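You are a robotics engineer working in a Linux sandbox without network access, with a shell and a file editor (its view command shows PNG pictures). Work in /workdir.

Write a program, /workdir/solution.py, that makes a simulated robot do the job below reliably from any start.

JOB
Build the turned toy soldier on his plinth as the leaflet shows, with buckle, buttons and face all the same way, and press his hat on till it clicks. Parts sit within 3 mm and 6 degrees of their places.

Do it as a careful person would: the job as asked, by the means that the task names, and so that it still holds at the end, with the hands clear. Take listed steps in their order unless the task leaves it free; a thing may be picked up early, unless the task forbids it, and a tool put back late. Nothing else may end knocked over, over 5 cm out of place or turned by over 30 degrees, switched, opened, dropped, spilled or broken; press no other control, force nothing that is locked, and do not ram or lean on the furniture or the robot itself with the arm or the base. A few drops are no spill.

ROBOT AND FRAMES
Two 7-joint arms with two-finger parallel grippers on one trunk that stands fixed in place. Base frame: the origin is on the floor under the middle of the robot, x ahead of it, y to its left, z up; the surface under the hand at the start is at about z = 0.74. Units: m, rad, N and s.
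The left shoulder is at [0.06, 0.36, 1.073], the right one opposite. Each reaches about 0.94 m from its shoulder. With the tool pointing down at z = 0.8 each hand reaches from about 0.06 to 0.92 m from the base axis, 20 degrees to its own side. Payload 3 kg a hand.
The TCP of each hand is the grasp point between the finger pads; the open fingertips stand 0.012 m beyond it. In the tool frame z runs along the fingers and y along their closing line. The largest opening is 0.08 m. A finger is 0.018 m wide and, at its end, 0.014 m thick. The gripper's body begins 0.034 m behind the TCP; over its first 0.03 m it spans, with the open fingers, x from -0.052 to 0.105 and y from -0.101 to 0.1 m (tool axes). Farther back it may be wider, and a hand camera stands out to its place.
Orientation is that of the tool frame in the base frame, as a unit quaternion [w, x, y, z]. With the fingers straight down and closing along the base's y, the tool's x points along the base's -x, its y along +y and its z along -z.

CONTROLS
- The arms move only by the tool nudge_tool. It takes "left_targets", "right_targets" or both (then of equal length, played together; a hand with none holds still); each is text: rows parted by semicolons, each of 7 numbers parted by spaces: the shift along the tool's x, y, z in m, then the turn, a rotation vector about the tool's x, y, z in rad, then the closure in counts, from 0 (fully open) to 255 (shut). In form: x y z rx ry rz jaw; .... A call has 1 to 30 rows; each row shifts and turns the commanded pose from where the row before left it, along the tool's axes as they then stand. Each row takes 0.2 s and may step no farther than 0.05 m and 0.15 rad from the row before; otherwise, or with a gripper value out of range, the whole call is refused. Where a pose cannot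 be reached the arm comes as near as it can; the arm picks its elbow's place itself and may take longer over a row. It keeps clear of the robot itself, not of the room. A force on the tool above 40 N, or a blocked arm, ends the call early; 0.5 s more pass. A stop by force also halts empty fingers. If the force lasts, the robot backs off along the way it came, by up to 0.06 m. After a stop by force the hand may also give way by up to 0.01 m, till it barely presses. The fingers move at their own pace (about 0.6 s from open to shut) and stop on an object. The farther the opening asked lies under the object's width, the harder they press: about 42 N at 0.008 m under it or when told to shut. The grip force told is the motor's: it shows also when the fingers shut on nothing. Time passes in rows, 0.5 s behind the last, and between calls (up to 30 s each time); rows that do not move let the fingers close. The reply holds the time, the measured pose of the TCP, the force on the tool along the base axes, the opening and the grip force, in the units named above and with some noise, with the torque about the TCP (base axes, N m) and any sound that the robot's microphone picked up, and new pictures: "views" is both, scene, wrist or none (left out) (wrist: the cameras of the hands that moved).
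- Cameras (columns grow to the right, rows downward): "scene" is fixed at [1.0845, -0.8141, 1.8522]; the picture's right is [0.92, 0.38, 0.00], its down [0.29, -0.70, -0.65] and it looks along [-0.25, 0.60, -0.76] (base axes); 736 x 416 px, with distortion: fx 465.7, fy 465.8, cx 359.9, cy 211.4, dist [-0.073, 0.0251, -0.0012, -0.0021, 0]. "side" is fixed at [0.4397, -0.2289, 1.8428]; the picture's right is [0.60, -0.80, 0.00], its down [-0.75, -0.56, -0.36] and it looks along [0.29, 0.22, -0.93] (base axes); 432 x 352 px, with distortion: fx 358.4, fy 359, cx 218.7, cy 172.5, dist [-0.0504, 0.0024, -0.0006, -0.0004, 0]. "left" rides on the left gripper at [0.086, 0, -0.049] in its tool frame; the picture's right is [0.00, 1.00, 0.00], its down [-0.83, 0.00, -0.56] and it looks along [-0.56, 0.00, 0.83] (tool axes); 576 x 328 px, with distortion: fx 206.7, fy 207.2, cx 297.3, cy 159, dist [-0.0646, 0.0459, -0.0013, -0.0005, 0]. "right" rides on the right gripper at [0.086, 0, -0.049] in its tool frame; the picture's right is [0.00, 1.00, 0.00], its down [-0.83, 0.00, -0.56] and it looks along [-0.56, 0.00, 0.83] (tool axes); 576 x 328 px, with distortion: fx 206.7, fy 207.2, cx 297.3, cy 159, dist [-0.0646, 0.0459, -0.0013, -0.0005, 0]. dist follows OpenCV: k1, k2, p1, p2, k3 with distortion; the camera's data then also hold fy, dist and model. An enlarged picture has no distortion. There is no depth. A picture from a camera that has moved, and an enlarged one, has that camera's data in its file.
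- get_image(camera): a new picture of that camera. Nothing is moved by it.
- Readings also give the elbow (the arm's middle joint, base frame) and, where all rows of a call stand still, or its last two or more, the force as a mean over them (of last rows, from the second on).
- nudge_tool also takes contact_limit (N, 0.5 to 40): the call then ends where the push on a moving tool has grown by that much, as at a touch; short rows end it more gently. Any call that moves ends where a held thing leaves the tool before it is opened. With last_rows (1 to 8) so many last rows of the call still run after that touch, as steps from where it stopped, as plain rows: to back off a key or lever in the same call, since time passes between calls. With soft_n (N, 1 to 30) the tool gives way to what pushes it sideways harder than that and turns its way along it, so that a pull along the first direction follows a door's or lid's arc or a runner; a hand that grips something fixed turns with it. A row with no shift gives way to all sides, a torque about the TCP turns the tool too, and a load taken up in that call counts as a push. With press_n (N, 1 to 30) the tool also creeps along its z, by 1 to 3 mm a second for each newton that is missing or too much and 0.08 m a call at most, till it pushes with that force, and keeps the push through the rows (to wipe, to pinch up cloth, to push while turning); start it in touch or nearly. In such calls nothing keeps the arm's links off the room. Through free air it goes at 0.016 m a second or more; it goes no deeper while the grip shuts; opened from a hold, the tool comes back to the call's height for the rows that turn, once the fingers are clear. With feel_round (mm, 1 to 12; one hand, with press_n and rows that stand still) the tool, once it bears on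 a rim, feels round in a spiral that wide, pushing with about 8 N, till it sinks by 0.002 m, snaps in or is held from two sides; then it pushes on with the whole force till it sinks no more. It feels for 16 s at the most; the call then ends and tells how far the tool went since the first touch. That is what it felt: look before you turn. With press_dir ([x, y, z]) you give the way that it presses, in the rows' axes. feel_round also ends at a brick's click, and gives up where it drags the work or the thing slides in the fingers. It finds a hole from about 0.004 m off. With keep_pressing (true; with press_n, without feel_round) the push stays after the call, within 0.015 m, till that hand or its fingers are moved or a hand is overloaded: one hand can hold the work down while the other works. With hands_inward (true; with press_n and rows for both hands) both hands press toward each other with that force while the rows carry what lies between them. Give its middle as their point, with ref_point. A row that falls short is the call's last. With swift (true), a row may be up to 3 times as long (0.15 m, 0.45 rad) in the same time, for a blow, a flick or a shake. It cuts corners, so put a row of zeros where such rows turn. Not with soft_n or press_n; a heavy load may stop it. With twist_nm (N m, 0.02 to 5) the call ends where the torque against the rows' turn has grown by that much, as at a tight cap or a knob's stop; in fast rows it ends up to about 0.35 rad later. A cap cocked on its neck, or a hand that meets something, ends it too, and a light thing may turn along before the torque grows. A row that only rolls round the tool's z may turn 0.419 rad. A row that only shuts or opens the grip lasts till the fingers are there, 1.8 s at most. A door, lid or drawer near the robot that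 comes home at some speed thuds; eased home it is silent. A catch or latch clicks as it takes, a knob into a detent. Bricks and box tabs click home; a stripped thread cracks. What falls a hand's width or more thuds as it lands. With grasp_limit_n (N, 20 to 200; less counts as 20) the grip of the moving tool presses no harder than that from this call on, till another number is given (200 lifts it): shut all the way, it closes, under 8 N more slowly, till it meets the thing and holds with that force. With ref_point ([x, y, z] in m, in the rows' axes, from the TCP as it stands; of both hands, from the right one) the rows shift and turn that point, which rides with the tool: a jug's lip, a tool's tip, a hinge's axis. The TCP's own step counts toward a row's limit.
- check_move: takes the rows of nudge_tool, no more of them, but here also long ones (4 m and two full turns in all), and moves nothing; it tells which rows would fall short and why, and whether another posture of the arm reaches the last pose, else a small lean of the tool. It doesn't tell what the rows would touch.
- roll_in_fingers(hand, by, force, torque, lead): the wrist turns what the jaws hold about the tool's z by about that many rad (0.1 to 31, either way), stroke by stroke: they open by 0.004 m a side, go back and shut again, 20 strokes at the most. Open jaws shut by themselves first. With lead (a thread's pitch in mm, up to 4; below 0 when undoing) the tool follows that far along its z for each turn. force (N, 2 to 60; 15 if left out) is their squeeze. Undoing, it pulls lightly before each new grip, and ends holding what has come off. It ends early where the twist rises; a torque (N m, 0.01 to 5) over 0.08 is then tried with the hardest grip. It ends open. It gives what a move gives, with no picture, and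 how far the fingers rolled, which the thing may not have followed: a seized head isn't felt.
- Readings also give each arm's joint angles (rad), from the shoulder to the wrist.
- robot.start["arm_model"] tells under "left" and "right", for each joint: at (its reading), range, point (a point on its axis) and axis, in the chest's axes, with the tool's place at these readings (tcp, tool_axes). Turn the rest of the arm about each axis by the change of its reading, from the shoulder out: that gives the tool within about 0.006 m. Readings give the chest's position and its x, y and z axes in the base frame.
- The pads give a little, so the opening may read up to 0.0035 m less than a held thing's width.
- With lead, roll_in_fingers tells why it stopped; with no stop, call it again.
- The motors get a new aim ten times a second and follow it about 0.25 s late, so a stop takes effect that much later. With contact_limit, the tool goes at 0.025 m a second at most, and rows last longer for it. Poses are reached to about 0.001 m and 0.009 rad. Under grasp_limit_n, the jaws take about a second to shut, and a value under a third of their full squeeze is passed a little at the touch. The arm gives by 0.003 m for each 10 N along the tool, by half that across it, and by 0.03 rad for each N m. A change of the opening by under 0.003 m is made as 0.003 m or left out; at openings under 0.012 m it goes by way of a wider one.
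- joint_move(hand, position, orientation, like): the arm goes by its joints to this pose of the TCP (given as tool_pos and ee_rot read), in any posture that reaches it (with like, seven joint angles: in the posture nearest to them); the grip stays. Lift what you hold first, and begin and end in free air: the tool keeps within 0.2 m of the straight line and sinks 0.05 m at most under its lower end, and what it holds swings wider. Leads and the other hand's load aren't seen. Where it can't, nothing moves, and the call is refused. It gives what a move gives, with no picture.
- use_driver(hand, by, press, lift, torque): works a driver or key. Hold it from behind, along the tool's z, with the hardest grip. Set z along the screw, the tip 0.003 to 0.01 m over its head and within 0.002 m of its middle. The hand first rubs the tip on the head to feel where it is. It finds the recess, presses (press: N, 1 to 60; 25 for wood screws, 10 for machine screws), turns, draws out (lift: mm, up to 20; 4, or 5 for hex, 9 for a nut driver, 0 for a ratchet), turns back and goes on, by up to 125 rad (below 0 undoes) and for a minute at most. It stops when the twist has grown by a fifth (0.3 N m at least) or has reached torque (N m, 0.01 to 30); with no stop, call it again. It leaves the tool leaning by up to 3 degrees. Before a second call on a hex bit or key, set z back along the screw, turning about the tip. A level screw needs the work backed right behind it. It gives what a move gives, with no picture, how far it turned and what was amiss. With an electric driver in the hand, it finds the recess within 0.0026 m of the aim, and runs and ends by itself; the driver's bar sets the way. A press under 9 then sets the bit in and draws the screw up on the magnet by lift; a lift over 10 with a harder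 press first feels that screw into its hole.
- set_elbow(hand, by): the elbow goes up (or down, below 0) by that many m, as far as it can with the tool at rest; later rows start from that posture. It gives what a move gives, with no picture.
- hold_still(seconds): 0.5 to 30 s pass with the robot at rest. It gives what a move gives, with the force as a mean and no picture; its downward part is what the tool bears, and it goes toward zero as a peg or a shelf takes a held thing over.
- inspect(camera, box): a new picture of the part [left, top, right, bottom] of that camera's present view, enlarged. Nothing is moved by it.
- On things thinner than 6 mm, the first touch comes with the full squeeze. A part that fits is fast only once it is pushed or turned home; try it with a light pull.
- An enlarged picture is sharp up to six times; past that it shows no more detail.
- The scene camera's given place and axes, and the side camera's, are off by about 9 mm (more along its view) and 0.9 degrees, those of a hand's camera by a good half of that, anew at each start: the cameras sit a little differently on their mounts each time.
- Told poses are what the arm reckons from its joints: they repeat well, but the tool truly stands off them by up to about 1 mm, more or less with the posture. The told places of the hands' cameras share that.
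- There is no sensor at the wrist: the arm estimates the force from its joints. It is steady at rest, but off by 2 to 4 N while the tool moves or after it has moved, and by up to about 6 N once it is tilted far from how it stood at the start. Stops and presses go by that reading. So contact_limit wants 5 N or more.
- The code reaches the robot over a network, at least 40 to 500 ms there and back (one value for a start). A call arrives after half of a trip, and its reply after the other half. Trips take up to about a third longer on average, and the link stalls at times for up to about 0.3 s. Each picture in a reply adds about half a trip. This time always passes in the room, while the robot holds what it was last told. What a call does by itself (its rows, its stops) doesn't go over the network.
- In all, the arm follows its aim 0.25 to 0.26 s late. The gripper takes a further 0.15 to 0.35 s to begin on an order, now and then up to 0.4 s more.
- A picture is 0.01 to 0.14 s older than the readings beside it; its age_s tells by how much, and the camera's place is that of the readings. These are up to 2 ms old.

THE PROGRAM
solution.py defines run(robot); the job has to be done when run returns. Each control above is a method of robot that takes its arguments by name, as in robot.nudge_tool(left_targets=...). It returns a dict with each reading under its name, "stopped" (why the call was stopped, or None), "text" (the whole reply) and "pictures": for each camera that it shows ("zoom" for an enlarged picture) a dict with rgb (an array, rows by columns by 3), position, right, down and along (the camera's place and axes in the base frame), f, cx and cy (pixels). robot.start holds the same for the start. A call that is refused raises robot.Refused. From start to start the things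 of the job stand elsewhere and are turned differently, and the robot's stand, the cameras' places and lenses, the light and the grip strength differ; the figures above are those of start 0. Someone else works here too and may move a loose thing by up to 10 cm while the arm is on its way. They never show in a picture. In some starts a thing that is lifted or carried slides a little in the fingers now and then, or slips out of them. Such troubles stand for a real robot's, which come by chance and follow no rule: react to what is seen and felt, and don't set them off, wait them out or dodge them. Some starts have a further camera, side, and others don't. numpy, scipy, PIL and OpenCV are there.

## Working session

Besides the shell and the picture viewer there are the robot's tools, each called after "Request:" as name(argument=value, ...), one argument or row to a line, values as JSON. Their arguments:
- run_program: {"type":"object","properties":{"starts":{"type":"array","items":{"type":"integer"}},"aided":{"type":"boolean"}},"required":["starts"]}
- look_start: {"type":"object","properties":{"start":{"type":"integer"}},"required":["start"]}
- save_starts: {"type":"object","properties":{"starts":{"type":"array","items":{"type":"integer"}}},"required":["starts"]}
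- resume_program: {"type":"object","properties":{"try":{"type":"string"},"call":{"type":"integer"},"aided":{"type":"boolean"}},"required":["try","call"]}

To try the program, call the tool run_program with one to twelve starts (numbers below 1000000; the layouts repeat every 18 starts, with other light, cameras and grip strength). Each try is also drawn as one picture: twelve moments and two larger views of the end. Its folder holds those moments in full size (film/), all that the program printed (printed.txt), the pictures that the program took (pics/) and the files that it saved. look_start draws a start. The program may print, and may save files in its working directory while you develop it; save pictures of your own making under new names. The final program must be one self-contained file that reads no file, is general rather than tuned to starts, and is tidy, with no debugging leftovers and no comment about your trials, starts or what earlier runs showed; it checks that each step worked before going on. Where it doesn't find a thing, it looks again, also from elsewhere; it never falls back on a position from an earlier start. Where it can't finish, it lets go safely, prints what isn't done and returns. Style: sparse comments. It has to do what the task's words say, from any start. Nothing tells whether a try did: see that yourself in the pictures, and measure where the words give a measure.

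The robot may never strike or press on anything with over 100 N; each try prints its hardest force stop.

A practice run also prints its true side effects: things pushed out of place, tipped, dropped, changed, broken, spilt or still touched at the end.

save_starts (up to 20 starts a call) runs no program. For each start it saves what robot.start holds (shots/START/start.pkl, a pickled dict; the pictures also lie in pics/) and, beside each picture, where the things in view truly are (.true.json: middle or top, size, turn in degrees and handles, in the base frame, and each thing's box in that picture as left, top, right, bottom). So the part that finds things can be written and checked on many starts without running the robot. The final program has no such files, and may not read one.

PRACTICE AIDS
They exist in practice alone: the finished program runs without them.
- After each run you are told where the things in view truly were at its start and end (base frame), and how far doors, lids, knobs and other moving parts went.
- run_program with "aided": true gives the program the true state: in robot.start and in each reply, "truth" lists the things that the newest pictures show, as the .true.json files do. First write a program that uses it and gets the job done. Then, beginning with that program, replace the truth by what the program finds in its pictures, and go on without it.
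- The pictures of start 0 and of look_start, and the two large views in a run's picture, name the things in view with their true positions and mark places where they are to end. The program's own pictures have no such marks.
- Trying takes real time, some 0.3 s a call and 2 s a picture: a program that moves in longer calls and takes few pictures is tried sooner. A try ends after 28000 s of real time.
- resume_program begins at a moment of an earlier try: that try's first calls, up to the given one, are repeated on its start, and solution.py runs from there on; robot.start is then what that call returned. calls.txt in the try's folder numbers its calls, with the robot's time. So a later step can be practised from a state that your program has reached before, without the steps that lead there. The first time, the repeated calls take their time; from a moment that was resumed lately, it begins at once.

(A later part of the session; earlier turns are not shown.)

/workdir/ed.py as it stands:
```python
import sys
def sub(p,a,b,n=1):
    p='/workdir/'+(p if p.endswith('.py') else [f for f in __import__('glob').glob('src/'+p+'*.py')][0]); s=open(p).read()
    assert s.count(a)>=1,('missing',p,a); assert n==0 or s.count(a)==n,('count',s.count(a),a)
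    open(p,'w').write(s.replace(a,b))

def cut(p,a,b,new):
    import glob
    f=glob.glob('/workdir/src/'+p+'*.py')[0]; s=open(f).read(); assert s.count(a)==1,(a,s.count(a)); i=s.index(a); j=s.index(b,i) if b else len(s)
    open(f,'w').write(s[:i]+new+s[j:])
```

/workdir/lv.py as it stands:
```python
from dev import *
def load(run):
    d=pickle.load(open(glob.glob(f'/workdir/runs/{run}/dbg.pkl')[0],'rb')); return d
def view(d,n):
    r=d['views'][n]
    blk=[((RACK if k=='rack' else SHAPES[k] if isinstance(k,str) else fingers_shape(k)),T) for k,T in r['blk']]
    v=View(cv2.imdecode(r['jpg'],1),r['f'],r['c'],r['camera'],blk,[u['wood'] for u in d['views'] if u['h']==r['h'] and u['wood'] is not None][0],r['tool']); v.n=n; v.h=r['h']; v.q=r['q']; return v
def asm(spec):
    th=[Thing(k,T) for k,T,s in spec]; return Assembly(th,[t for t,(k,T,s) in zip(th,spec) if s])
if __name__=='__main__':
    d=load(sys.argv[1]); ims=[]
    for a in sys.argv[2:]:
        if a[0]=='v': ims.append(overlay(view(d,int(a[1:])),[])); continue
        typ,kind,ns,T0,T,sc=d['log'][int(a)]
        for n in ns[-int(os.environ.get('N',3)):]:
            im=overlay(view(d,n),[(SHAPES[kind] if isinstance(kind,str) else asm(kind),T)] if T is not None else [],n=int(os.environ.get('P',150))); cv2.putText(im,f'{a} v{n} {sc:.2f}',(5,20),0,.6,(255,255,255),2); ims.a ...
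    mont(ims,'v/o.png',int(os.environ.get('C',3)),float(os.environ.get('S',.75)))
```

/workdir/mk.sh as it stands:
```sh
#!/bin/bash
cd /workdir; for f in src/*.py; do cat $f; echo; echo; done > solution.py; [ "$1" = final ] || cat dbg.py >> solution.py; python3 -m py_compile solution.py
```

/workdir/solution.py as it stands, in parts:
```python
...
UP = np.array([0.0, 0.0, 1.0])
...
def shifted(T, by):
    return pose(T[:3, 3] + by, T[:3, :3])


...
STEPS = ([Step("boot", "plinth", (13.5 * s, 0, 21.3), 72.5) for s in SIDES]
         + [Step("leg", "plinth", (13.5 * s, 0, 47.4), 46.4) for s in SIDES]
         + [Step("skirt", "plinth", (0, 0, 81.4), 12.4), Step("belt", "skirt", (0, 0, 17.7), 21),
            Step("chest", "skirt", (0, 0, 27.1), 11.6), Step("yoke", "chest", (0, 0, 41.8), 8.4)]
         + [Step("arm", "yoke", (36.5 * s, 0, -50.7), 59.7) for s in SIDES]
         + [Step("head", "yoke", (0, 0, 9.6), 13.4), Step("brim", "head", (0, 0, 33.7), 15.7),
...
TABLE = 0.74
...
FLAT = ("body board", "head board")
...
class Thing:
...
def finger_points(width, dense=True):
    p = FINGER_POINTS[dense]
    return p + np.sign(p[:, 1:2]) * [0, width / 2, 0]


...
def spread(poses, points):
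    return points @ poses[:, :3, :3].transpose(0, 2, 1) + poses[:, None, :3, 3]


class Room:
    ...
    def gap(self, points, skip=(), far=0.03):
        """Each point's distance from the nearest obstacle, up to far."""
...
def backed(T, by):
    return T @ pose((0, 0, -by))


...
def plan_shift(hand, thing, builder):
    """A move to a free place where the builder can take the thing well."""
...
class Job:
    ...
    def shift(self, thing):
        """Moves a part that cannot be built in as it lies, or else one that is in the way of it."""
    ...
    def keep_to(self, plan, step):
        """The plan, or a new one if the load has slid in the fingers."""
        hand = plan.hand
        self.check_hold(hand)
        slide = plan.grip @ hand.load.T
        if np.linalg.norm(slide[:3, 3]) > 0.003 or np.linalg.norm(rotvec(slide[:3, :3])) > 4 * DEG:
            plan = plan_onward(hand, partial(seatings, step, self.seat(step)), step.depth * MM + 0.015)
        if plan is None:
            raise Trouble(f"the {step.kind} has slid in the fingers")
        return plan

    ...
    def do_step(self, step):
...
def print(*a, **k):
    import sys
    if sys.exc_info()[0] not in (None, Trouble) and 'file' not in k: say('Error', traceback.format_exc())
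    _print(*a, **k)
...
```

```bash
cd /workdir; for s in 186 179; do for h in left right; do echo $s $h; grep "STEP $h" runs/055_start$s/log.txt | awk 'NR==1||NR==4||NR==12||NR==14||NR==16||NR==20||NR==30||NR==60||NR==100' ; done; done; grep -v STEP runs/055_start186/log.txt | grep -n "TROUBLE\|PLAN\|pin \|do_step" | cut -c1-190 | head -70
```

```text
186 left
  11.9   STEP left [-3.28, 0.22, -0.04, 0.05, -0.82, 0.53]
  40.1   STEP left [-1.91, 0.24, -0.43, 0.05, -2.23, 0.19]
  76.2   STEP left [-1.11, 0.21, -0.55, 0.02, -3.02, 0.11]
  94.8   STEP left [-0.72, 0.23, -0.5, -0.0, -3.38, -0.0]
 108.7   STEP left [-0.67, 0.25, -0.28, -0.01, -3.49, 0.2]
 139.8   STEP left [-0.68, 0.3, -0.32, -0.05, -3.47, 0.14]
 191.3   STEP left [-0.63, 0.29, -0.35, -0.03, -3.49, 0.06]
 384.6   STEP left [-0.65, 0.37, -0.3, -0.09, -3.49, 0.12]
 638.7   STEP left [-0.65, 0.36, -0.32, -0.09, -3.52, 0.09]
186 right
  23.5   STEP right [-0.58, -0.77, -0.01, -0.19, -0.15, 0.33]
  29.0   STEP right [-0.92, -0.78, -0.33, -0.2, 0.17, -0.02]
 175.8   STEP right [-1.07, -0.77, -0.31, -0.19, 0.32, -0.03]
 178.2   STEP right [-1.04, -0.78, -0.31, -0.19, 0.31, -0.06]
 178.2   STEP right [-1.01, -0.79, -0.31, -0.19, 0.32, -0.09]
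 514.9   STEP right [-0.8, -0.77, -0.33, -0.19, 0.13, -0.16]
 647.9   STEP right [-0.65, -0.74, -0.38, -0.14, 0.04, -0.22]
1187.4   STEP right [-0.52, -1.0, -0.37, 0.15, -0.05, -0.28]
1426.5   STEP right [-0.49, -0.72, -0.08, -0.1, -0.2, -0.04]
179 left
  11.6   STEP left [0.43, -0.24, 0.0, -0.06, 0.11, 3.2]
  39.5   STEP left [0.19, -0.18, -0.14, -0.05, 0.34, 3.04]
  76.0   STEP left [0.54, -0.14, -0.14, -0.04, -0.01, 3.03]
  93.0   STEP left [0.77, -0.21, -0.14, 0.05, -0.25, 2.98]
 105.2   STEP left [0.8, -0.22, -0.18, 0.08, -0.24, 2.93]
 132.3   STEP left [0.78, -0.17, -0.23, 0.03, -0.22, 2.95]
 176.6   STEP left [0.76, -0.15, -0.2, 0.08, -0.21, 3.01]
 374.1   STEP left [0.8, -0.12, -0.32, 0.06, -0.2, 2.95]
 637.9   STEP left [0.83, -0.09, -0.31, 0.02, -0.19, 2.96]
179 right
  23.6   STEP right [-0.15, 0.72, -0.0, 0.18, -0.04, 0.12]
  29.4   STEP right [-0.01, 0.72, 0.13, 0.18, -0.17, 0.26]
 185.9   STEP right [-0.07, 0.67, 0.37, 0.16, -0.08, 0.46]
 188.4   STEP right [-0.04, 0.65, 0.37, 0.16, -0.08, 0.42]
 188.4   STEP right [-0.02, 0.64, 0.38, 0.15, -0.08, 0.4]
 712.0   STEP right [-0.12, 0.64, 0.39, 0.15, 0.02, 0.43]
 760.5   STEP right [0.25, 0.85, 0.35, -0.06, -0.32, 0.25]
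 942.9   STEP right [0.21, 0.84, 0.16, 0.02, -0.21, 0.1]
1200.8   STEP right [0.21, 0.85, 0.09, 0.01, -0.2, 0.03]
31:  42.8 do_step boot
33:  76.2   pin 0 boot [22] 0.56 [576.5 147.3 751. ] tilt 90.1 yaw -86.4
34:  83.0   pin 1 boot [22, 23] 0.50 [576.4 147.5 751.3] tilt 90.1 yaw -86.4
35:  83.0 PLAN left boot cost 2.00 rough False w 24 open 31 toolz [0.35, -0.06, -0.94] -> [0.33, -0.88, -0.34] end [737.3 -92.2 762.3]
68: 151.9 do_step boot
70: 156.6   pin 13 boot [33] 0.23 [634.6 338.7 738.3] tilt 90.6 yaw 69.7
71: 156.6 TROUBLE the boot is not where it was
96: 178.2 do_step boot
98: 191.3   pin 14 boot [46] 0.47 [643.7 356.6 753.1] tilt 0.1 yaw 16.0
99: 198.1   pin 15 boot [46, 47] 0.49 [643.3 356.7 753.3] tilt 0.1 yaw 20.7
100: 198.1 PLAN left boot cost 0.31 rough False w 24 open 31 toolz [-0.38, 0.52, -0.77] -> [0.49, -0.41, -0.77] end [721.1 -70.  763.9]
134: 263.5 do_step leg
136: 267.7   pin 27 leg [57] 0.57 [858.2 244.3 766.8] tilt 0.3 yaw -1.0
137: 274.2   pin 28 leg [57, 58] 0.62 [858.3 244.5 766.6] tilt 0.1 yaw 8.0
138: 274.2 PLAN left leg cost 0.27 rough False w 23 open 30 toolz [0.14, 0.11, -0.99] -> [0.16, -0.07, -0.99] end [735.5 -91.9 789.1]
171: 329.8 do_step leg
173: 334.1   pin 40 leg [68] 0.54 [773.2 280.3 766.7] tilt 0.3 yaw -0.3
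174: 341.7   pin 41 leg [68, 69] 0.63 [773.3 280.5 766.5] tilt 0.1 yaw -0.7
175: 341.7 PLAN left leg cost 0.11 rough False w 23 open 30 toolz [-0.0, -0.0, -1.0] -> [-0.0, 0.0, -1.0] end [721.  -69.4 790. ]
207: 393.9 do_step skirt
209: 397.7   pin 53 skirt [79] 0.83 [650.6  83.4 768.8] tilt 0.2 yaw 120.0
210: 405.8   pin 54 skirt [79, 80] 0.83 [651.   83.6 769. ] tilt 0.1 yaw 120.2
211: 405.8 PLAN left skirt cost 0.67 rough False w 56 open 63 toolz [-0.0, -0.0, -1.0] -> [-0.0, -0.0, -1.0] end [728.8 -80.8 824. ]
243: 457.9 do_step belt
245: 461.9   pin 66 belt [90] 0.71 [742.7 359.8 745. ] tilt 0.1 yaw 114.2
246: 469.8   pin 67 belt [90, 91] 0.72 [742.6 359.7 745.1] tilt 0.2 yaw 114.1
247: 477.6   pin 68 belt [90, 91, 92] 0.70 [742.6 359.8 745.3] tilt 0.2 yaw 114.1
249: 477.6 PLAN left belt cost 0.99 rough False w 49 open 59 toolz [0.1, 0.14, -0.99] -> [-0.07, -0.16, -0.98] end [728.7 -80.4 841.4]
258: 491.6 TROUBLE stopped in row 5 (left hand): the force on the tool changed by as much as was asked; the commanded pose now lies on the row's line, as far along as the tool got
281: 514.9 do_step belt
283: 527.7   pin 71 belt [106] 0.68 [743.  359.8 744.9] tilt 0.2 yaw 113.9
284: 535.8   pin 72 belt [106, 107] 0.71 [742.7 359.9 745.3] tilt 0.2 yaw 114.1
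285: 541.7   pin 73 belt [106, 107, 108] 0.70 [742.7 359.9 745.3] tilt 0.2 yaw 114.1
287: 541.7 PLAN left belt cost 0.96 rough False w 49 open 59 toolz [0.1, 0.14, -0.99] -> [-0.07, -0.16, -0.98] end [728.7 -80.4 841.4]
297: 563.6 TROUBLE stopped in row 3 (left hand): the force on the tool changed by as much as was asked; the commanded pose now lies on the row's line, as far along as the tool got
319: 582.8 do_step belt
321: 595.7   pin 76 belt [122] 0.64 [742.8 359.5 744.9] tilt 0.1 yaw 113.9
322: 603.6   pin 77 belt [122, 123] 0.69 [742.6 359.6 745.2] tilt 0.2 yaw 114.2
323: 609.8   pin 78 belt [122, 123, 124] 0.69 [742.6 359.7 745.2] tilt 0.2 yaw 114.2
325: 609.8 PLAN left belt cost 1.34 rough False w 49 open 59 toolz [0.29, 0.4, -0.87] -> [-0.2, -0.46, -0.86] end [728.7 -80.4 841.4]
334: 627.0 TROUBLE stopped in row 5 (left hand): the force on the tool changed by as much as was asked; the commanded pose now lies on the row's line, as far along as the tool got
356: 650.4 do_step belt
358: 664.0   pin 81 belt [138] 0.65 [743.  359.5 744.8] tilt 0.1 yaw 113.8
359: 672.1   pin 82 belt [138, 139] 0.70 [742.7 359.6 745.3] tilt 0.3 yaw 114.2
360: 678.2   pin 83 belt [138, 139, 140] 0.69 [742.7 359.7 745.2] tilt 0.2 yaw 114.2
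362: 678.2 PLAN left belt cost 4.00 rough False w 49 open 59 toolz [0.1, 0.14, -0.99] -> [-0.07, -0.16, -0.98] end [728.7 -80.4 841.4]
363: 678.2 PLAN right belt None
373: 695.7 TROUBLE stopped in row 4 (left hand): the force on the tool changed by as much as was asked; the commanded pose now lies on the row's line, as far along as the tool got
395: 717.8 do_step belt
397: 732.1   pin 86 belt [154] 0.64 [742.9 359.5 744.7] tilt 0.1 yaw 113.7
398: 740.3   pin 87 belt [154, 155] 0.70 [742.6 359.6 745.2] tilt 0.2 yaw 114.1
399: 746.9   pin 88 belt [154, 155, 156] 0.69 [742.6 359.7 745.2] tilt 0.2 yaw 114.1
401: 746.9 PLAN left belt cost 3.99 rough False w 49 open 59 toolz [0.1, 0.14, -0.99] -> [-0.07, -0.16, -0.98] end [728.7 -80.4 841.4]
402: 746.9 PLAN right belt None
411: 768.8 TROUBLE stopped in row 5 (left hand): the force on the tool changed by as much as was asked; the commanded pose now lies on the row's line, as far along as the tool got
433: 789.6 do_step belt
435: 803.3   pin 91 belt [170] 0.67 [742.8 359.8 745.2] tilt 0.3 yaw 113.7
436: 811.8   pin 92 belt [170, 171] 0.71 [742.6 359.7 745.2] tilt 0.2 yaw 114.1
437: 818.4   pin 93 belt [170, 171, 172] 0.69 [742.6 359.8 745.2] tilt 0.2 yaw 114.1
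439: 818.4 PLAN left belt cost 4.34 rough False w 49 open 59 toolz [0.29, 0.4, -0.87] -> [-0.2, -0.46, -0.86] end [728.7 -80.4 841.4]
440: 818.4 PLAN right belt None
449: 834.4 TROUBLE stopped in row 5 (left hand): the force on the tool changed by as much as was asked; the commanded pose now lies on the row's line, as far along as the tool got
471: 857.8 do_step belt
473: 872.2   pin 96 belt [186] 0.66 [742.9 359.8 745. ] tilt 0.1 yaw 113.9
474: 880.4   pin 97 belt [186, 187] 0.70 [742.5 359.8 745.3] tilt 0.3 yaw 114.2
475: 886.9   pin 98 belt [186, 187, 188] 0.69 [742.5 359.8 745.2] tilt 0.2 yaw 114.2
477: 886.9 PLAN left belt cost 6.97 rough False w 49 open 59 toolz [0.1, 0.14, -0.99] -> [-0.07, -0.16, -0.98] end [728.7 -80.4 841.4]
478: 886.9 PLAN right belt None
488: 903.1 TROUBLE stopped in row 5 (left hand): the force on the tool changed by as much as was asked; the commanded pose now lies on the row's line, as far along as the tool got
511: 927.1 do_step belt
```

```bash
cd /workdir && grep -v STEP runs/055_start186/log.txt > /tmp/l.txt; sed -n '12,30p;249,259p;287,298p;325,335p;511,540p' /tmp/l.txt | cut -c1-210; python3 lv.py 055_start186 13 v93 v94 v110 v125 v126 v205 v206 v207
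```

```text
  42.8   wall 0.5760000000000013 
      leaflet 0.76 [1015.8  -80.4  864.3] tilt 2 
      head board 0.72 [ 750.6 -347.1  758.3] tilt 0 
      body board 0.75 [739.1 202.3 744.4] tilt 0 
      plinth 1.00 [729.5 -81.3 786.9] tilt 0 
      skirt 0.79 [651.1  82.5 767. ] tilt 0 
      chest 0.41 [862.2  57.2 769.7] tilt 3 
      yoke 0.83 [868.6 340.8 757.5] tilt 10 
      hat 0.80 [ 755.2 -396.5  764.6] tilt 1 
      brim 0.78 [ 681.9 -437.2  761.1] tilt 1 
      belt 0.77 [742.2 358.6 745.8] tilt 2 
      head 0.78 [ 687.4 -315.8  774.7] tilt 0 
      arm 0.90 [ 784.7 -257.4  756.7] tilt 86 
      arm 0.80 [ 872.9 -246.8  756.6] tilt 86 
      boot 0.61 [576.3 147.4 751.2] tilt 89 
      boot 0.36 [641.9 355.4 761.4] tilt 4 
      plume 0.77 [ 706.6 -508.1  766. ] tilt 2 
      leg 0.73 [773.1 279.5 766.4] tilt 0 
      leg 0.68 [858.  243.3 766.3] tilt 0
 477.6 PLAN left belt cost 0.99 rough False w 49 open 59 toolz [0.1, 0.14, -0.99] -> [-0.07, -0.16, -0.98] end [728.7 -80.4 841.4]
 477.6 grasp belt
 483.5   open 59 -> 58.8
 487.0   measure 69 belt [93] 0.69 d [-0.1 -0.   0.7] r [-0.  -0.  -0.1]
 487.0   measure 70 belt [93] 0.69 d [0. 0. 0.] r [ 0. -0. -0.]
 488.9   glide {'step': 0.005, 'contact_limit': 9} tcp [740.3 357.8 774.1] miss d [-0.2  0.3 -0.1] r [ 0.   0.2 -0.1] F [-2.   0.9  0.2] w 58.8
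 489.7   homed [-0.2  0.2 -0. ] F [-1.7  1.   0.2]
 491.6   STOP left stopped in row 5 (left hand): the force on the tool changed by as much as was asked; the c
 491.6   glide {'step': 0.003, 'contact_limit': 7} tcp [742.1 358.5 763. ] miss d [-0.1 -0.8  2.5] r [ 0.  -0.1 -0.2] F [-2.7  0.1 -0.3] w 58.8
 491.6 TROUBLE stopped in row 5 (left hand): the force on the tool changed by as much as was asked; the commanded pose now lies on the row's line, as far along as the tool got
 491.6 regain
 541.7 PLAN left belt cost 0.96 rough False w 49 open 59 toolz [0.1, 0.14, -0.99] -> [-0.07, -0.16, -0.98] end [728.7 -80.4 841.4]
 541.7 grasp belt
 548.1   open 59 -> 58.8
 557.9   measure 74 belt [109] 0.81 d [-0.  -0.   0.2] r [-0.  -0.1 -0. ]
 557.9   measure 75 belt [109] 0.81 d [-0. -0.  0.] r [-0. -0. -0.]
 560.1   glide {'step': 0.005, 'contact_limit': 9} tcp [741.  357.1 773.9] miss d [ 0.4 -0.4  0.2] r [-0.1  0.1  0.1] F [-1.4 -0.4  0.8] w 58.8
 560.9   homed [ 0.3 -0.3 -0.2] F [-1.4 -0.4  0.9]
 562.4   glide {'step': 0.003, 'contact_limit': 7} tcp [742.  359.2 762.2] miss d [ 0.3 -0.6  2.1] r [-0.3 -0.1 -0.1] F [-3.1 -0.3  4.5] w 58.5
 563.6   STOP left stopped in row 3 (left hand): the force on the tool changed by as much as was asked; the c
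 563.6   glide {'step': 0.0012, 'contact_limit': 7} tcp [742.3 359.2 762.1] miss d [-0.  -1.7 10.2] r [-0.4 -0.2 -0.1] F [-2.3 -1.2  2.3] w 58.8
 563.6 TROUBLE stopped in row 3 (left hand): the force on the tool changed by as much as was asked; the commanded pose now lies on the row's line, as far along as the tool got
 563.6 regain
 609.8 PLAN left belt cost 1.34 rough False w 49 open 59 toolz [0.29, 0.4, -0.87] -> [-0.2, -0.46, -0.86] end [728.7 -80.4 841.4]
 609.8 grasp belt
 616.1   open 59 -> 58.8
 621.0   measure 79 belt [125] 0.83 d [ 0.1 -0.4  0.4] r [-0.1 -0.1  0. ]
 621.0   measure 80 belt [125] 0.84 d [ 0. -0.  0.] r [-0. -0.  0.]
 622.9   glide {'step': 0.005, 'contact_limit': 9} tcp [736.4 350.6 773.3] miss d [ 0.5  0.1 -0.1] r [ 0.2  0.2 -0.1] F [-1.7  2.1 -1.1] w 58.8
 625.2   homed [-0.3 -0.   0.2] F [-2.4  1.8 -2.3]
 627.0   STOP left stopped in row 5 (left hand): the force on the tool changed by as much as was asked; the c
 627.0   glide {'step': 0.003, 'contact_limit': 7} tcp [739.5 354.7 764. ] miss d [-0.  -1.3  3.2] r [0.1 0.1 0. ] F [-2.9  1.8 -1.5] w 58.8
 627.0 TROUBLE stopped in row 5 (left hand): the force on the tool changed by as much as was asked; the commanded pose now lies on the row's line, as far along as the tool got
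 627.0 regain
 927.1 do_step belt
 927.1 study belt
 941.2   pin 101 belt [202] 0.66 [742.8 359.7 744.9] tilt 0.1 yaw 114.1
 949.4   pin 102 belt [202, 203] 0.70 [742.5 359.6 745.3] tilt 0.3 yaw 114.2
 955.7   pin 103 belt [202, 203, 204] 0.68 [742.5 359.7 745.3] tilt 0.2 yaw 114.2
 955.7   front belt 3 True [197, 112]
 955.7 PLAN left belt cost 6.97 rough False w 49 open 59 toolz [0.1, 0.14, -0.99] -> [-0.07, -0.16, -0.98] end [728.7 -80.4 841.4]
 955.7 PLAN right belt None
 955.7 grasp belt
 962.5   open 59 -> 59.1
 972.5   measure 104 belt [205] 0.80 d [0.3 0.4 0.1] r [ 0.1 -0.2 -0. ]
 972.5   measure 105 belt [205] 0.80 d [ 0.  0. -0.] r [ 0. -0. -0.]
 974.5   glide {'step': 0.005, 'contact_limit': 9} tcp [741.  357.4 773.7] miss d [ 0.2 -0.3  0. ] r [ 0.1 -0.1 -0.2] F [-2.4  0.5 -0.2] w 59.1
 975.2   homed [-0.  -0.5  0.2] F [-2.5  0.6 -0.4]
 976.8   glide {'step': 0.003, 'contact_limit': 7} tcp [742.  360.2 759.5] miss d [-0.3 -0.  -0.2] r [ 0.1 -0.1 -0.2] F [-1.3  0.5 -0.7] w 59.1
 978.4   glide {'step': 0.0012, 'contact_limit': 7} tcp [743.2 360.6 754.4] miss d [ 0.1 -0.   0.2] r [ 0.1 -0.1 -0.2] F [-1.6  1.1 -0.2] w 58.8
 979.4   measure 106 belt [205, 206] 0.82 d [-0.1 -0.2  0.1] r [ 0. -0. -0.]
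 979.4   measure 107 belt [206] 0.82 d [-0.1 -0.2  0.1] r [ 0.   0.1 -0. ]
 981.0   open 0 -> 47.9
 983.7 build_in belt
 984.8   held 108 belt [207] 0.88 d [ 0.1  0.  -0.3] r [ 0. -0. -0.]
 984.8   route 2 0.8s True [[744.0, 359.0, 785.0], [735.0, 95.0, 929.0], [728.0, -81.0, 891.0]]
 991.6 locate_guide belt
 997.9   measure 109 soldier [208, 209] 0.73 d [-0.5 -0.9 -0.6] r [ 0. -0.  0.]
 997.9   measure 110 soldier [208, 209] 0.85 d [-0.  0.  0.] r [ 0.   0.  -0.1]
1002.4   held 111 belt [210] 0.81 d [ 0.2 -0.  -0. ] r [-0.   0.1 -0.2]
1002.4 start_on belt
1004.3   homed [-0.2  0.  -0. ] F [-0.9 -0.4 -0.4]
1006.4   glide {'step': 0.001, 'contact_limit': 6} tcp [727.5 -82.3 868.4] miss d [ 0.1 -0.1  0.1] r [0.1 0.  0.1] F [-0.1  1.2  0.4] w 47.9
1006.4 push_home belt
```

View /workdir/v/o.png

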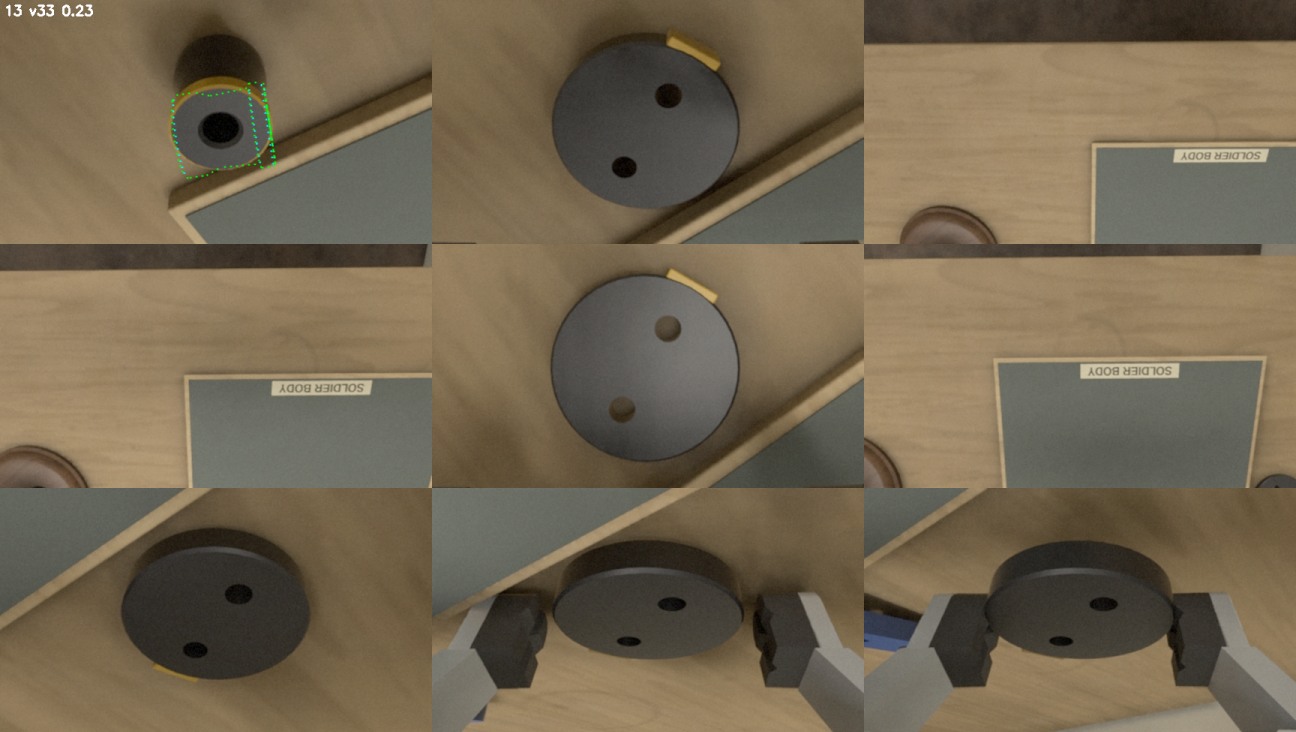

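```bash
cd /workdir && grep "body board" /tmp/l.txt; cat src/e1_room.py | sed -n '1,140p'
```

```text
      body board 0.75 [739.1 202.3 744.4] tilt 0 
      body board 0.80 [739.3 202.8 744.2] tilt 0 
      body board 0.80 [739.6 202.4 744.2] tilt 0
      body board 0.85 [739.5 202.6 744.2] tilt 0
      body board 0.87 [739.3 202.7 744.3] tilt 0
      body board 0.80 [739.6 202.5 744.3] tilt 0
      body board 0.85 [739.6 202.6 744.2] tilt 0
      body board 0.86 [739.2 202.6 744.3] tilt 0
      body board 0.81 [739.6 202.4 744. ] tilt 0
# ---------------------------------------------------------------- what is in the way

@dataclass(eq=False)
class Thing:
    kind: str
    T: np.ndarray
    score: float = 1.0
    built: bool = False
    berth: float = 0.004
    shape: Shape = None

    def __post_init__(self):
        self.shape = self.shape or SHAPES[self.kind]

    @property
    def middle(self):
        return apply(self.T, self.shape.middle)


class Assembly:
    """Several things as one shape, in the base frame. Only those that are shown have an outline."""

    def __init__(self, things, shown):
        self.parts = [(t.shape, inv(t.T), t.middle) for t in things]
        self.edges = np.concatenate([np.c_[apply(t.T, e[:, :3]), apply(t.T, e[:, 3:6]), e[:, 6:9] @ t.T[:3, :3].T,
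                                           e[:, 9:12] @ t.T[:3, :3].T, e[:, 12]] for t in shown for e in [t.shape.edges]])
        self.spots = np.concatenate([np.c_[apply(t.T, s[:, :3]), s[:, 3:6] @ t.T[:3, :3].T, s[:, 6:]]
                                     for t in shown for s in [t.shape.spots]])
        self.middle = np.mean([t.middle for t in shown], axis=0)
        self.size = max(np.linalg.norm(t.middle - self.middle) + t.shape.size for t in things)

    def distance(self, points):
        out = np.ones(len(points))
        for shape, back, middle in self.parts:
            d = np.linalg.norm(points - middle, axis=1) - shape.size
            if (d < 0.003).any():
                d[d < 0.003] = shape.distance(apply(back, points[d < 0.003]))
            out = np.minimum(out, d)
        return out


def as_one(things, shown=None):
    return Thing("soldier", np.eye(4), shape=Assembly(things, shown or things))


def finger_solids(width):
    w = width / 2 / MM
    return [box((-x, min(s * (w + a), s * (w + b)), z0), (x, max(s * (w + a), s * (w + b)), z1), paint)
            for s in (1, -1)
            for x, a, b, z0, z1, paint in ((9, 0, 14, -9, 12, BLACK), (10, 5, 21, -19, -9, STEEL),
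                                           (10.5, 10, 26, -35, -19, STEEL))]


def skin(solids, step):
    """Points all over the surfaces of boxes."""
    out = []
    for s in solids:
        low, high = np.r_[-s.core, s.z[0]], np.r_[s.core, s.z[-1]]
        g = np.stack(np.meshgrid(*(np.linspace(a, b, int((b - a) / step) + 2) for a, b in zip(low, high))), -1)
        g = g.reshape(-1, 3)
        out.append(apply(s.frame, g[((g == low) | (g == high)).any(1)]))
    return np.concatenate(out)


PALM = [box((-21, -102, -60), (21, 102, -34), STEEL), box((-32, -100, -105), (32, 100, -60), STEEL),
        box((-52, -17, -85), (-21, 17, -45), BLACK), box((30, -7, -92), (80, 7, -66), BLACK),
        Solid([(0.01, -13, BLACK), (0.01, 13, BLACK)], (90, 0, -60), (13, 14), 4, rot_y(-34 * DEG))]
PALM_POINTS = {True: skin(PALM, 0.012), False: skin(PALM, 0.05)}
PALM_SHAPE, PALM_LOW, PALM_HIGH = Shape(PALM), PALM_POINTS[False].min(0) - 0.02, PALM_POINTS[False].max(0) + 0.02
FINGER_POINTS = {True: skin(finger_solids(1e-6), 0.005), False: skin(finger_solids(1e-6), 1)}


def finger_points(width, dense=True):
    p = FINGER_POINTS[dense]
    return p + np.sign(p[:, 1:2]) * [0, width / 2, 0]


@lru_cache(None)
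def fingers_shape(width_mm):
    return Shape(finger_solids(width_mm * MM))


def spread(poses, points):
    return points @ poses[:, :3, :3].transpose(0, 2, 1) + poses[:, None, :3, 3]


class Room:
    def __init__(self):
        self.things, self.mishaps = [], []
        self.top, self.wall, self.brink = None, 0.49, -0.68

    def blockers(self, skip=()):
        """What may stand in a camera's way."""
        return [(RACK if t.kind == "head board" else t.shape, t.T) for t in self.things
                if t not in skip and t.kind != "body board"]

    def gap(self, points, skip=(), far=0.03):
        """Each point's distance from the nearest obstacle, up to far."""
        p = points.reshape(-1, 3)
        table = np.hypot(np.maximum(TABLE_FRONT - p[:, 0], 0), np.maximum(p[:, 2] - TABLE, 0))
        gap = np.where(table > 0, table, p[:, 2] - TABLE)
        gap = np.minimum(np.minimum(gap, far), np.minimum(self.wall - p[:, 1], p[:, 1] - self.brink))
        for thing in self.things:
            if thing not in skip:
                near = np.flatnonzero(((p - thing.middle) ** 2).sum(1) < (thing.shape.size + far) ** 2)
                if len(near):
                    d = thing.shape.distance(apply(inv(thing.T), p[near]))
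                    gap[near] = np.minimum(gap[near], d - thing.berth)
        return gap.reshape(points.shape[:-1])

    def palm_gap(self, tools, skip):
        """For tool poses close to one another, how far the gripper's body and its camera stay clear."""
        gap = self.gap(spread(tools, PALM_POINTS[False]), skip, far=0.012).min(1)
        middle = tools[:, :3, 3].mean(0) - 0.06 * tools[0, :3, 2]
        for thing in self.things:
            if thing not in skip and np.linalg.norm(thing.middle - middle) < thing.shape.size + 0.18:
                points = apply(thing.T, thing.shape.corners)
                points = points[np.linalg.norm(points - middle, axis=1) < 0.18]
                local = (points - tools[:, None, :3, 3]) @ tools[:, :3, :3]
                rows, _ = near = np.nonzero(((local > PALM_LOW) & (local < PALM_HIGH)).all(2))
                np.minimum.at(gap, rows, PALM_SHAPE.distance(local[near]) - thing.berth)
        return gap


def arm_balls(chain, q):
    """Balls (middle, radius) that fill the arm from the elbow on; the last three fill the hand."""
    T, p, axes = chain.forward(q)
    elbow, wrist = p[:, 3], p[:, 5]
    balls = [(elbow + s * 0.05 * axes[:, 3], 0.068) for s in SIDES]
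    balls += [(elbow + s * (wrist - elbow), 0.075) for s in (0.25, 0.5, 0.75)]
    balls += [(wrist + s * 0.065 * axes[:, 5], 0.06) for s in (1, 0, -1)]
    balls += [(T[:, :3] @ (x, y, -z, 1), r) for x, y, z, r in (
        (0, 0, 0.135, 0.06), (0, 0, 0.2, 0.055), (0, 0, 0.26, 0.055), (0, 0.06, 0.05, 0.075), (0, -0.06, 0.05, 0.075),
        (0.06, 0, 0.05, 0.075))]
    return np.stack([np.c_[middle, np.full(len(q), r)] for middle, r in balls], 1), T
```

```bash
cd /workdir && cat > /tmp/e.py <<'EOF'
from ed import *
sub('h_', """        if plan is None:
            return self.shift(thing)
""", """        failed = sum(np.linalg.norm(tool[:3, 3] - thing.middle) < thing.shape.size + 0.015 for tool in self.room.mishaps)
        if plan is None or failed > 1 and not started and plan_shift(hand, thing, builder):
            return self.shift(thing)
""")
EOF
python3 - < /tmp/e.py; ./mk.sh final; diff bak/final053.py solution.py; cat > t186e.py <<'EOF'
from lv import *
d=load('055_start186')
class R: pass
r=R(); r.start=pickle.load(open('shots/186/start.pkl','rb'))
job=Job(r); room=job.room
room.top=np.array([(0.5,-0.62),(1.04,-0.62),(1.04,0.588),(0.5,0.588)]); room.wall=0.576
room.things=[Thing(k,T,built=b,berth=be) for k,T,b,be in d['things'] if k in FLAT+('leaflet','plinth','boot','leg','skirt')]
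for kind in ('belt','chest','yoke'):
    T=[e[4] for e in d['log'] if e[0]=='pin' and e[1]==kind][2 if kind!='yoke' else 1]
    room.things.append(Thing(kind,T,berth=0.001))
belt=room.things[-3]; belt.T=shifted(belt.T,(TABLE-belt.T[2,3])*UP)
job.done=5
job.study=lambda *a: None
class Stop(Exception): pass
def grasp(thing,plan):
    tool=thing.T@plan.take
    g=room.gap(spread(np.array([backed(tool,s) for s in np.arange(0.003,0.02,0.001)]),finger_points(plan.opening)),[thing]).min()
    print('grasp',thing.kind,'rough',plan.rough,'cost %.2f'%plan.cost,'y',tool[:3,1],'z',tool[:3,2],'end',plan.end[:3,3],'gap on the way %.1f'%(g*1000))
    room.mishaps+= [tool, plan.end@plan.grip]; raise Stop
job.grasp=grasp
for k in range(4):
    t=time.time()
    try: job.do_step(STEPS[5])
    except Stop: print('   %.1f s'%(time.time()-t))
EOF
python3 t186e.py
```

```text
1058c1058
<         self.differences = np.diag([0.15, 0.15, 0.5, 0.5, 0.5, 0, 0])
---
>         self.differences = np.diag([0.15, 0.15, 0.3, 0.3, 0.3, 0, 0])
1292c1292
<         """The tool's pose from the camera's told pose, which may be set forward along its view.
---
>         """The tool's pose from the camera's told pose, which may be set off from its usual place on the hand.
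1297,1298c1297,1298
<         forward = np.linalg.lstsq(self.differences[:, :6], self.differences[:, 6], rcond=None)[0][5]
<         return shifted(tool, -forward * camera[:3, 2])
---
>         step = np.linalg.lstsq(self.differences[:, :6], self.differences[:, 6], rcond=None)[0][3:]
>         return shifted(tool, -camera[:3, :3] @ step)
2171c2171,2172
<         if plan is None:
---
>         failed = sum(np.linalg.norm(tool[:3, 3] - thing.middle) < thing.shape.size + 0.015 for tool in self.room.mishaps)
>         if plan is None or failed > 1 and not started and plan_shift(hand, thing, builder):
grasp belt rough False cost 0.87 y [-0.81  0.59  0.  ] z [ 0.1   0.14 -0.99] end [ 0.73 -0.08  0.84] gap on the way 1.2
   0.5 s
grasp belt rough False cost 0.91 y [ 0.81 -0.59 -0.  ] z [ 0.1   0.14 -0.99] end [ 0.73 -0.08  0.84] gap on the way 1.2
   0.4 s
grasp belt rough True cost 1.35 y [-0.81  0.59  0.  ] z [-0.1  -0.14 -0.98] end [0.57 0.07 0.74] gap on the way 2.0
   4.9 s
grasp belt rough True cost 1.37 y [ 0.81 -0.59 -0.  ] z [-0.1  -0.14 -0.98] end [0.56 0.01 0.74] gap on the way 2.0
   4.6 s
```

```bash
cd /workdir && sed -i 's/range(4):/range(8):/' t186e.py && python3 t186e.py | grep grasp; awk 'length>130' solution.py | wc -l; grep -n "pickle\|open(\|np.save\|say(" solution.py; cp solution.py bak/final056.py
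```

```text
grasp belt rough False cost 0.87 y [-0.81  0.59  0.  ] z [ 0.1   0.14 -0.99] end [ 0.73 -0.08  0.84] gap on the way 1.2
grasp belt rough False cost 0.91 y [ 0.81 -0.59 -0.  ] z [ 0.1   0.14 -0.99] end [ 0.73 -0.08  0.84] gap on the way 1.2
grasp belt rough True cost 1.35 y [-0.81  0.59  0.  ] z [-0.1  -0.14 -0.98] end [0.57 0.07 0.74] gap on the way 2.0
grasp belt rough True cost 1.37 y [ 0.81 -0.59 -0.  ] z [-0.1  -0.14 -0.98] end [0.56 0.01 0.74] gap on the way 2.0
grasp belt rough True cost 1.37 y [ 0.81 -0.59 -0.  ] z [ 0.29  0.4  -0.87] end [0.65 0.13 0.75] gap on the way 1.4
grasp belt rough True cost 1.77 y [-0.81  0.59  0.  ] z [-0.3  -0.41 -0.86] end [0.57 0.15 0.74] gap on the way 3.1
grasp belt rough True cost 2.01 y [ 0.81 -0.59 -0.  ] z [-0.3  -0.41 -0.86] end [0.58 0.09 0.74] gap on the way 3.1
grasp belt rough True cost 1.88 y [ 0.91  0.41 -0.  ] z [-0. -0. -1.] end [0.65 0.19 0.75] gap on the way 3.3
0
```

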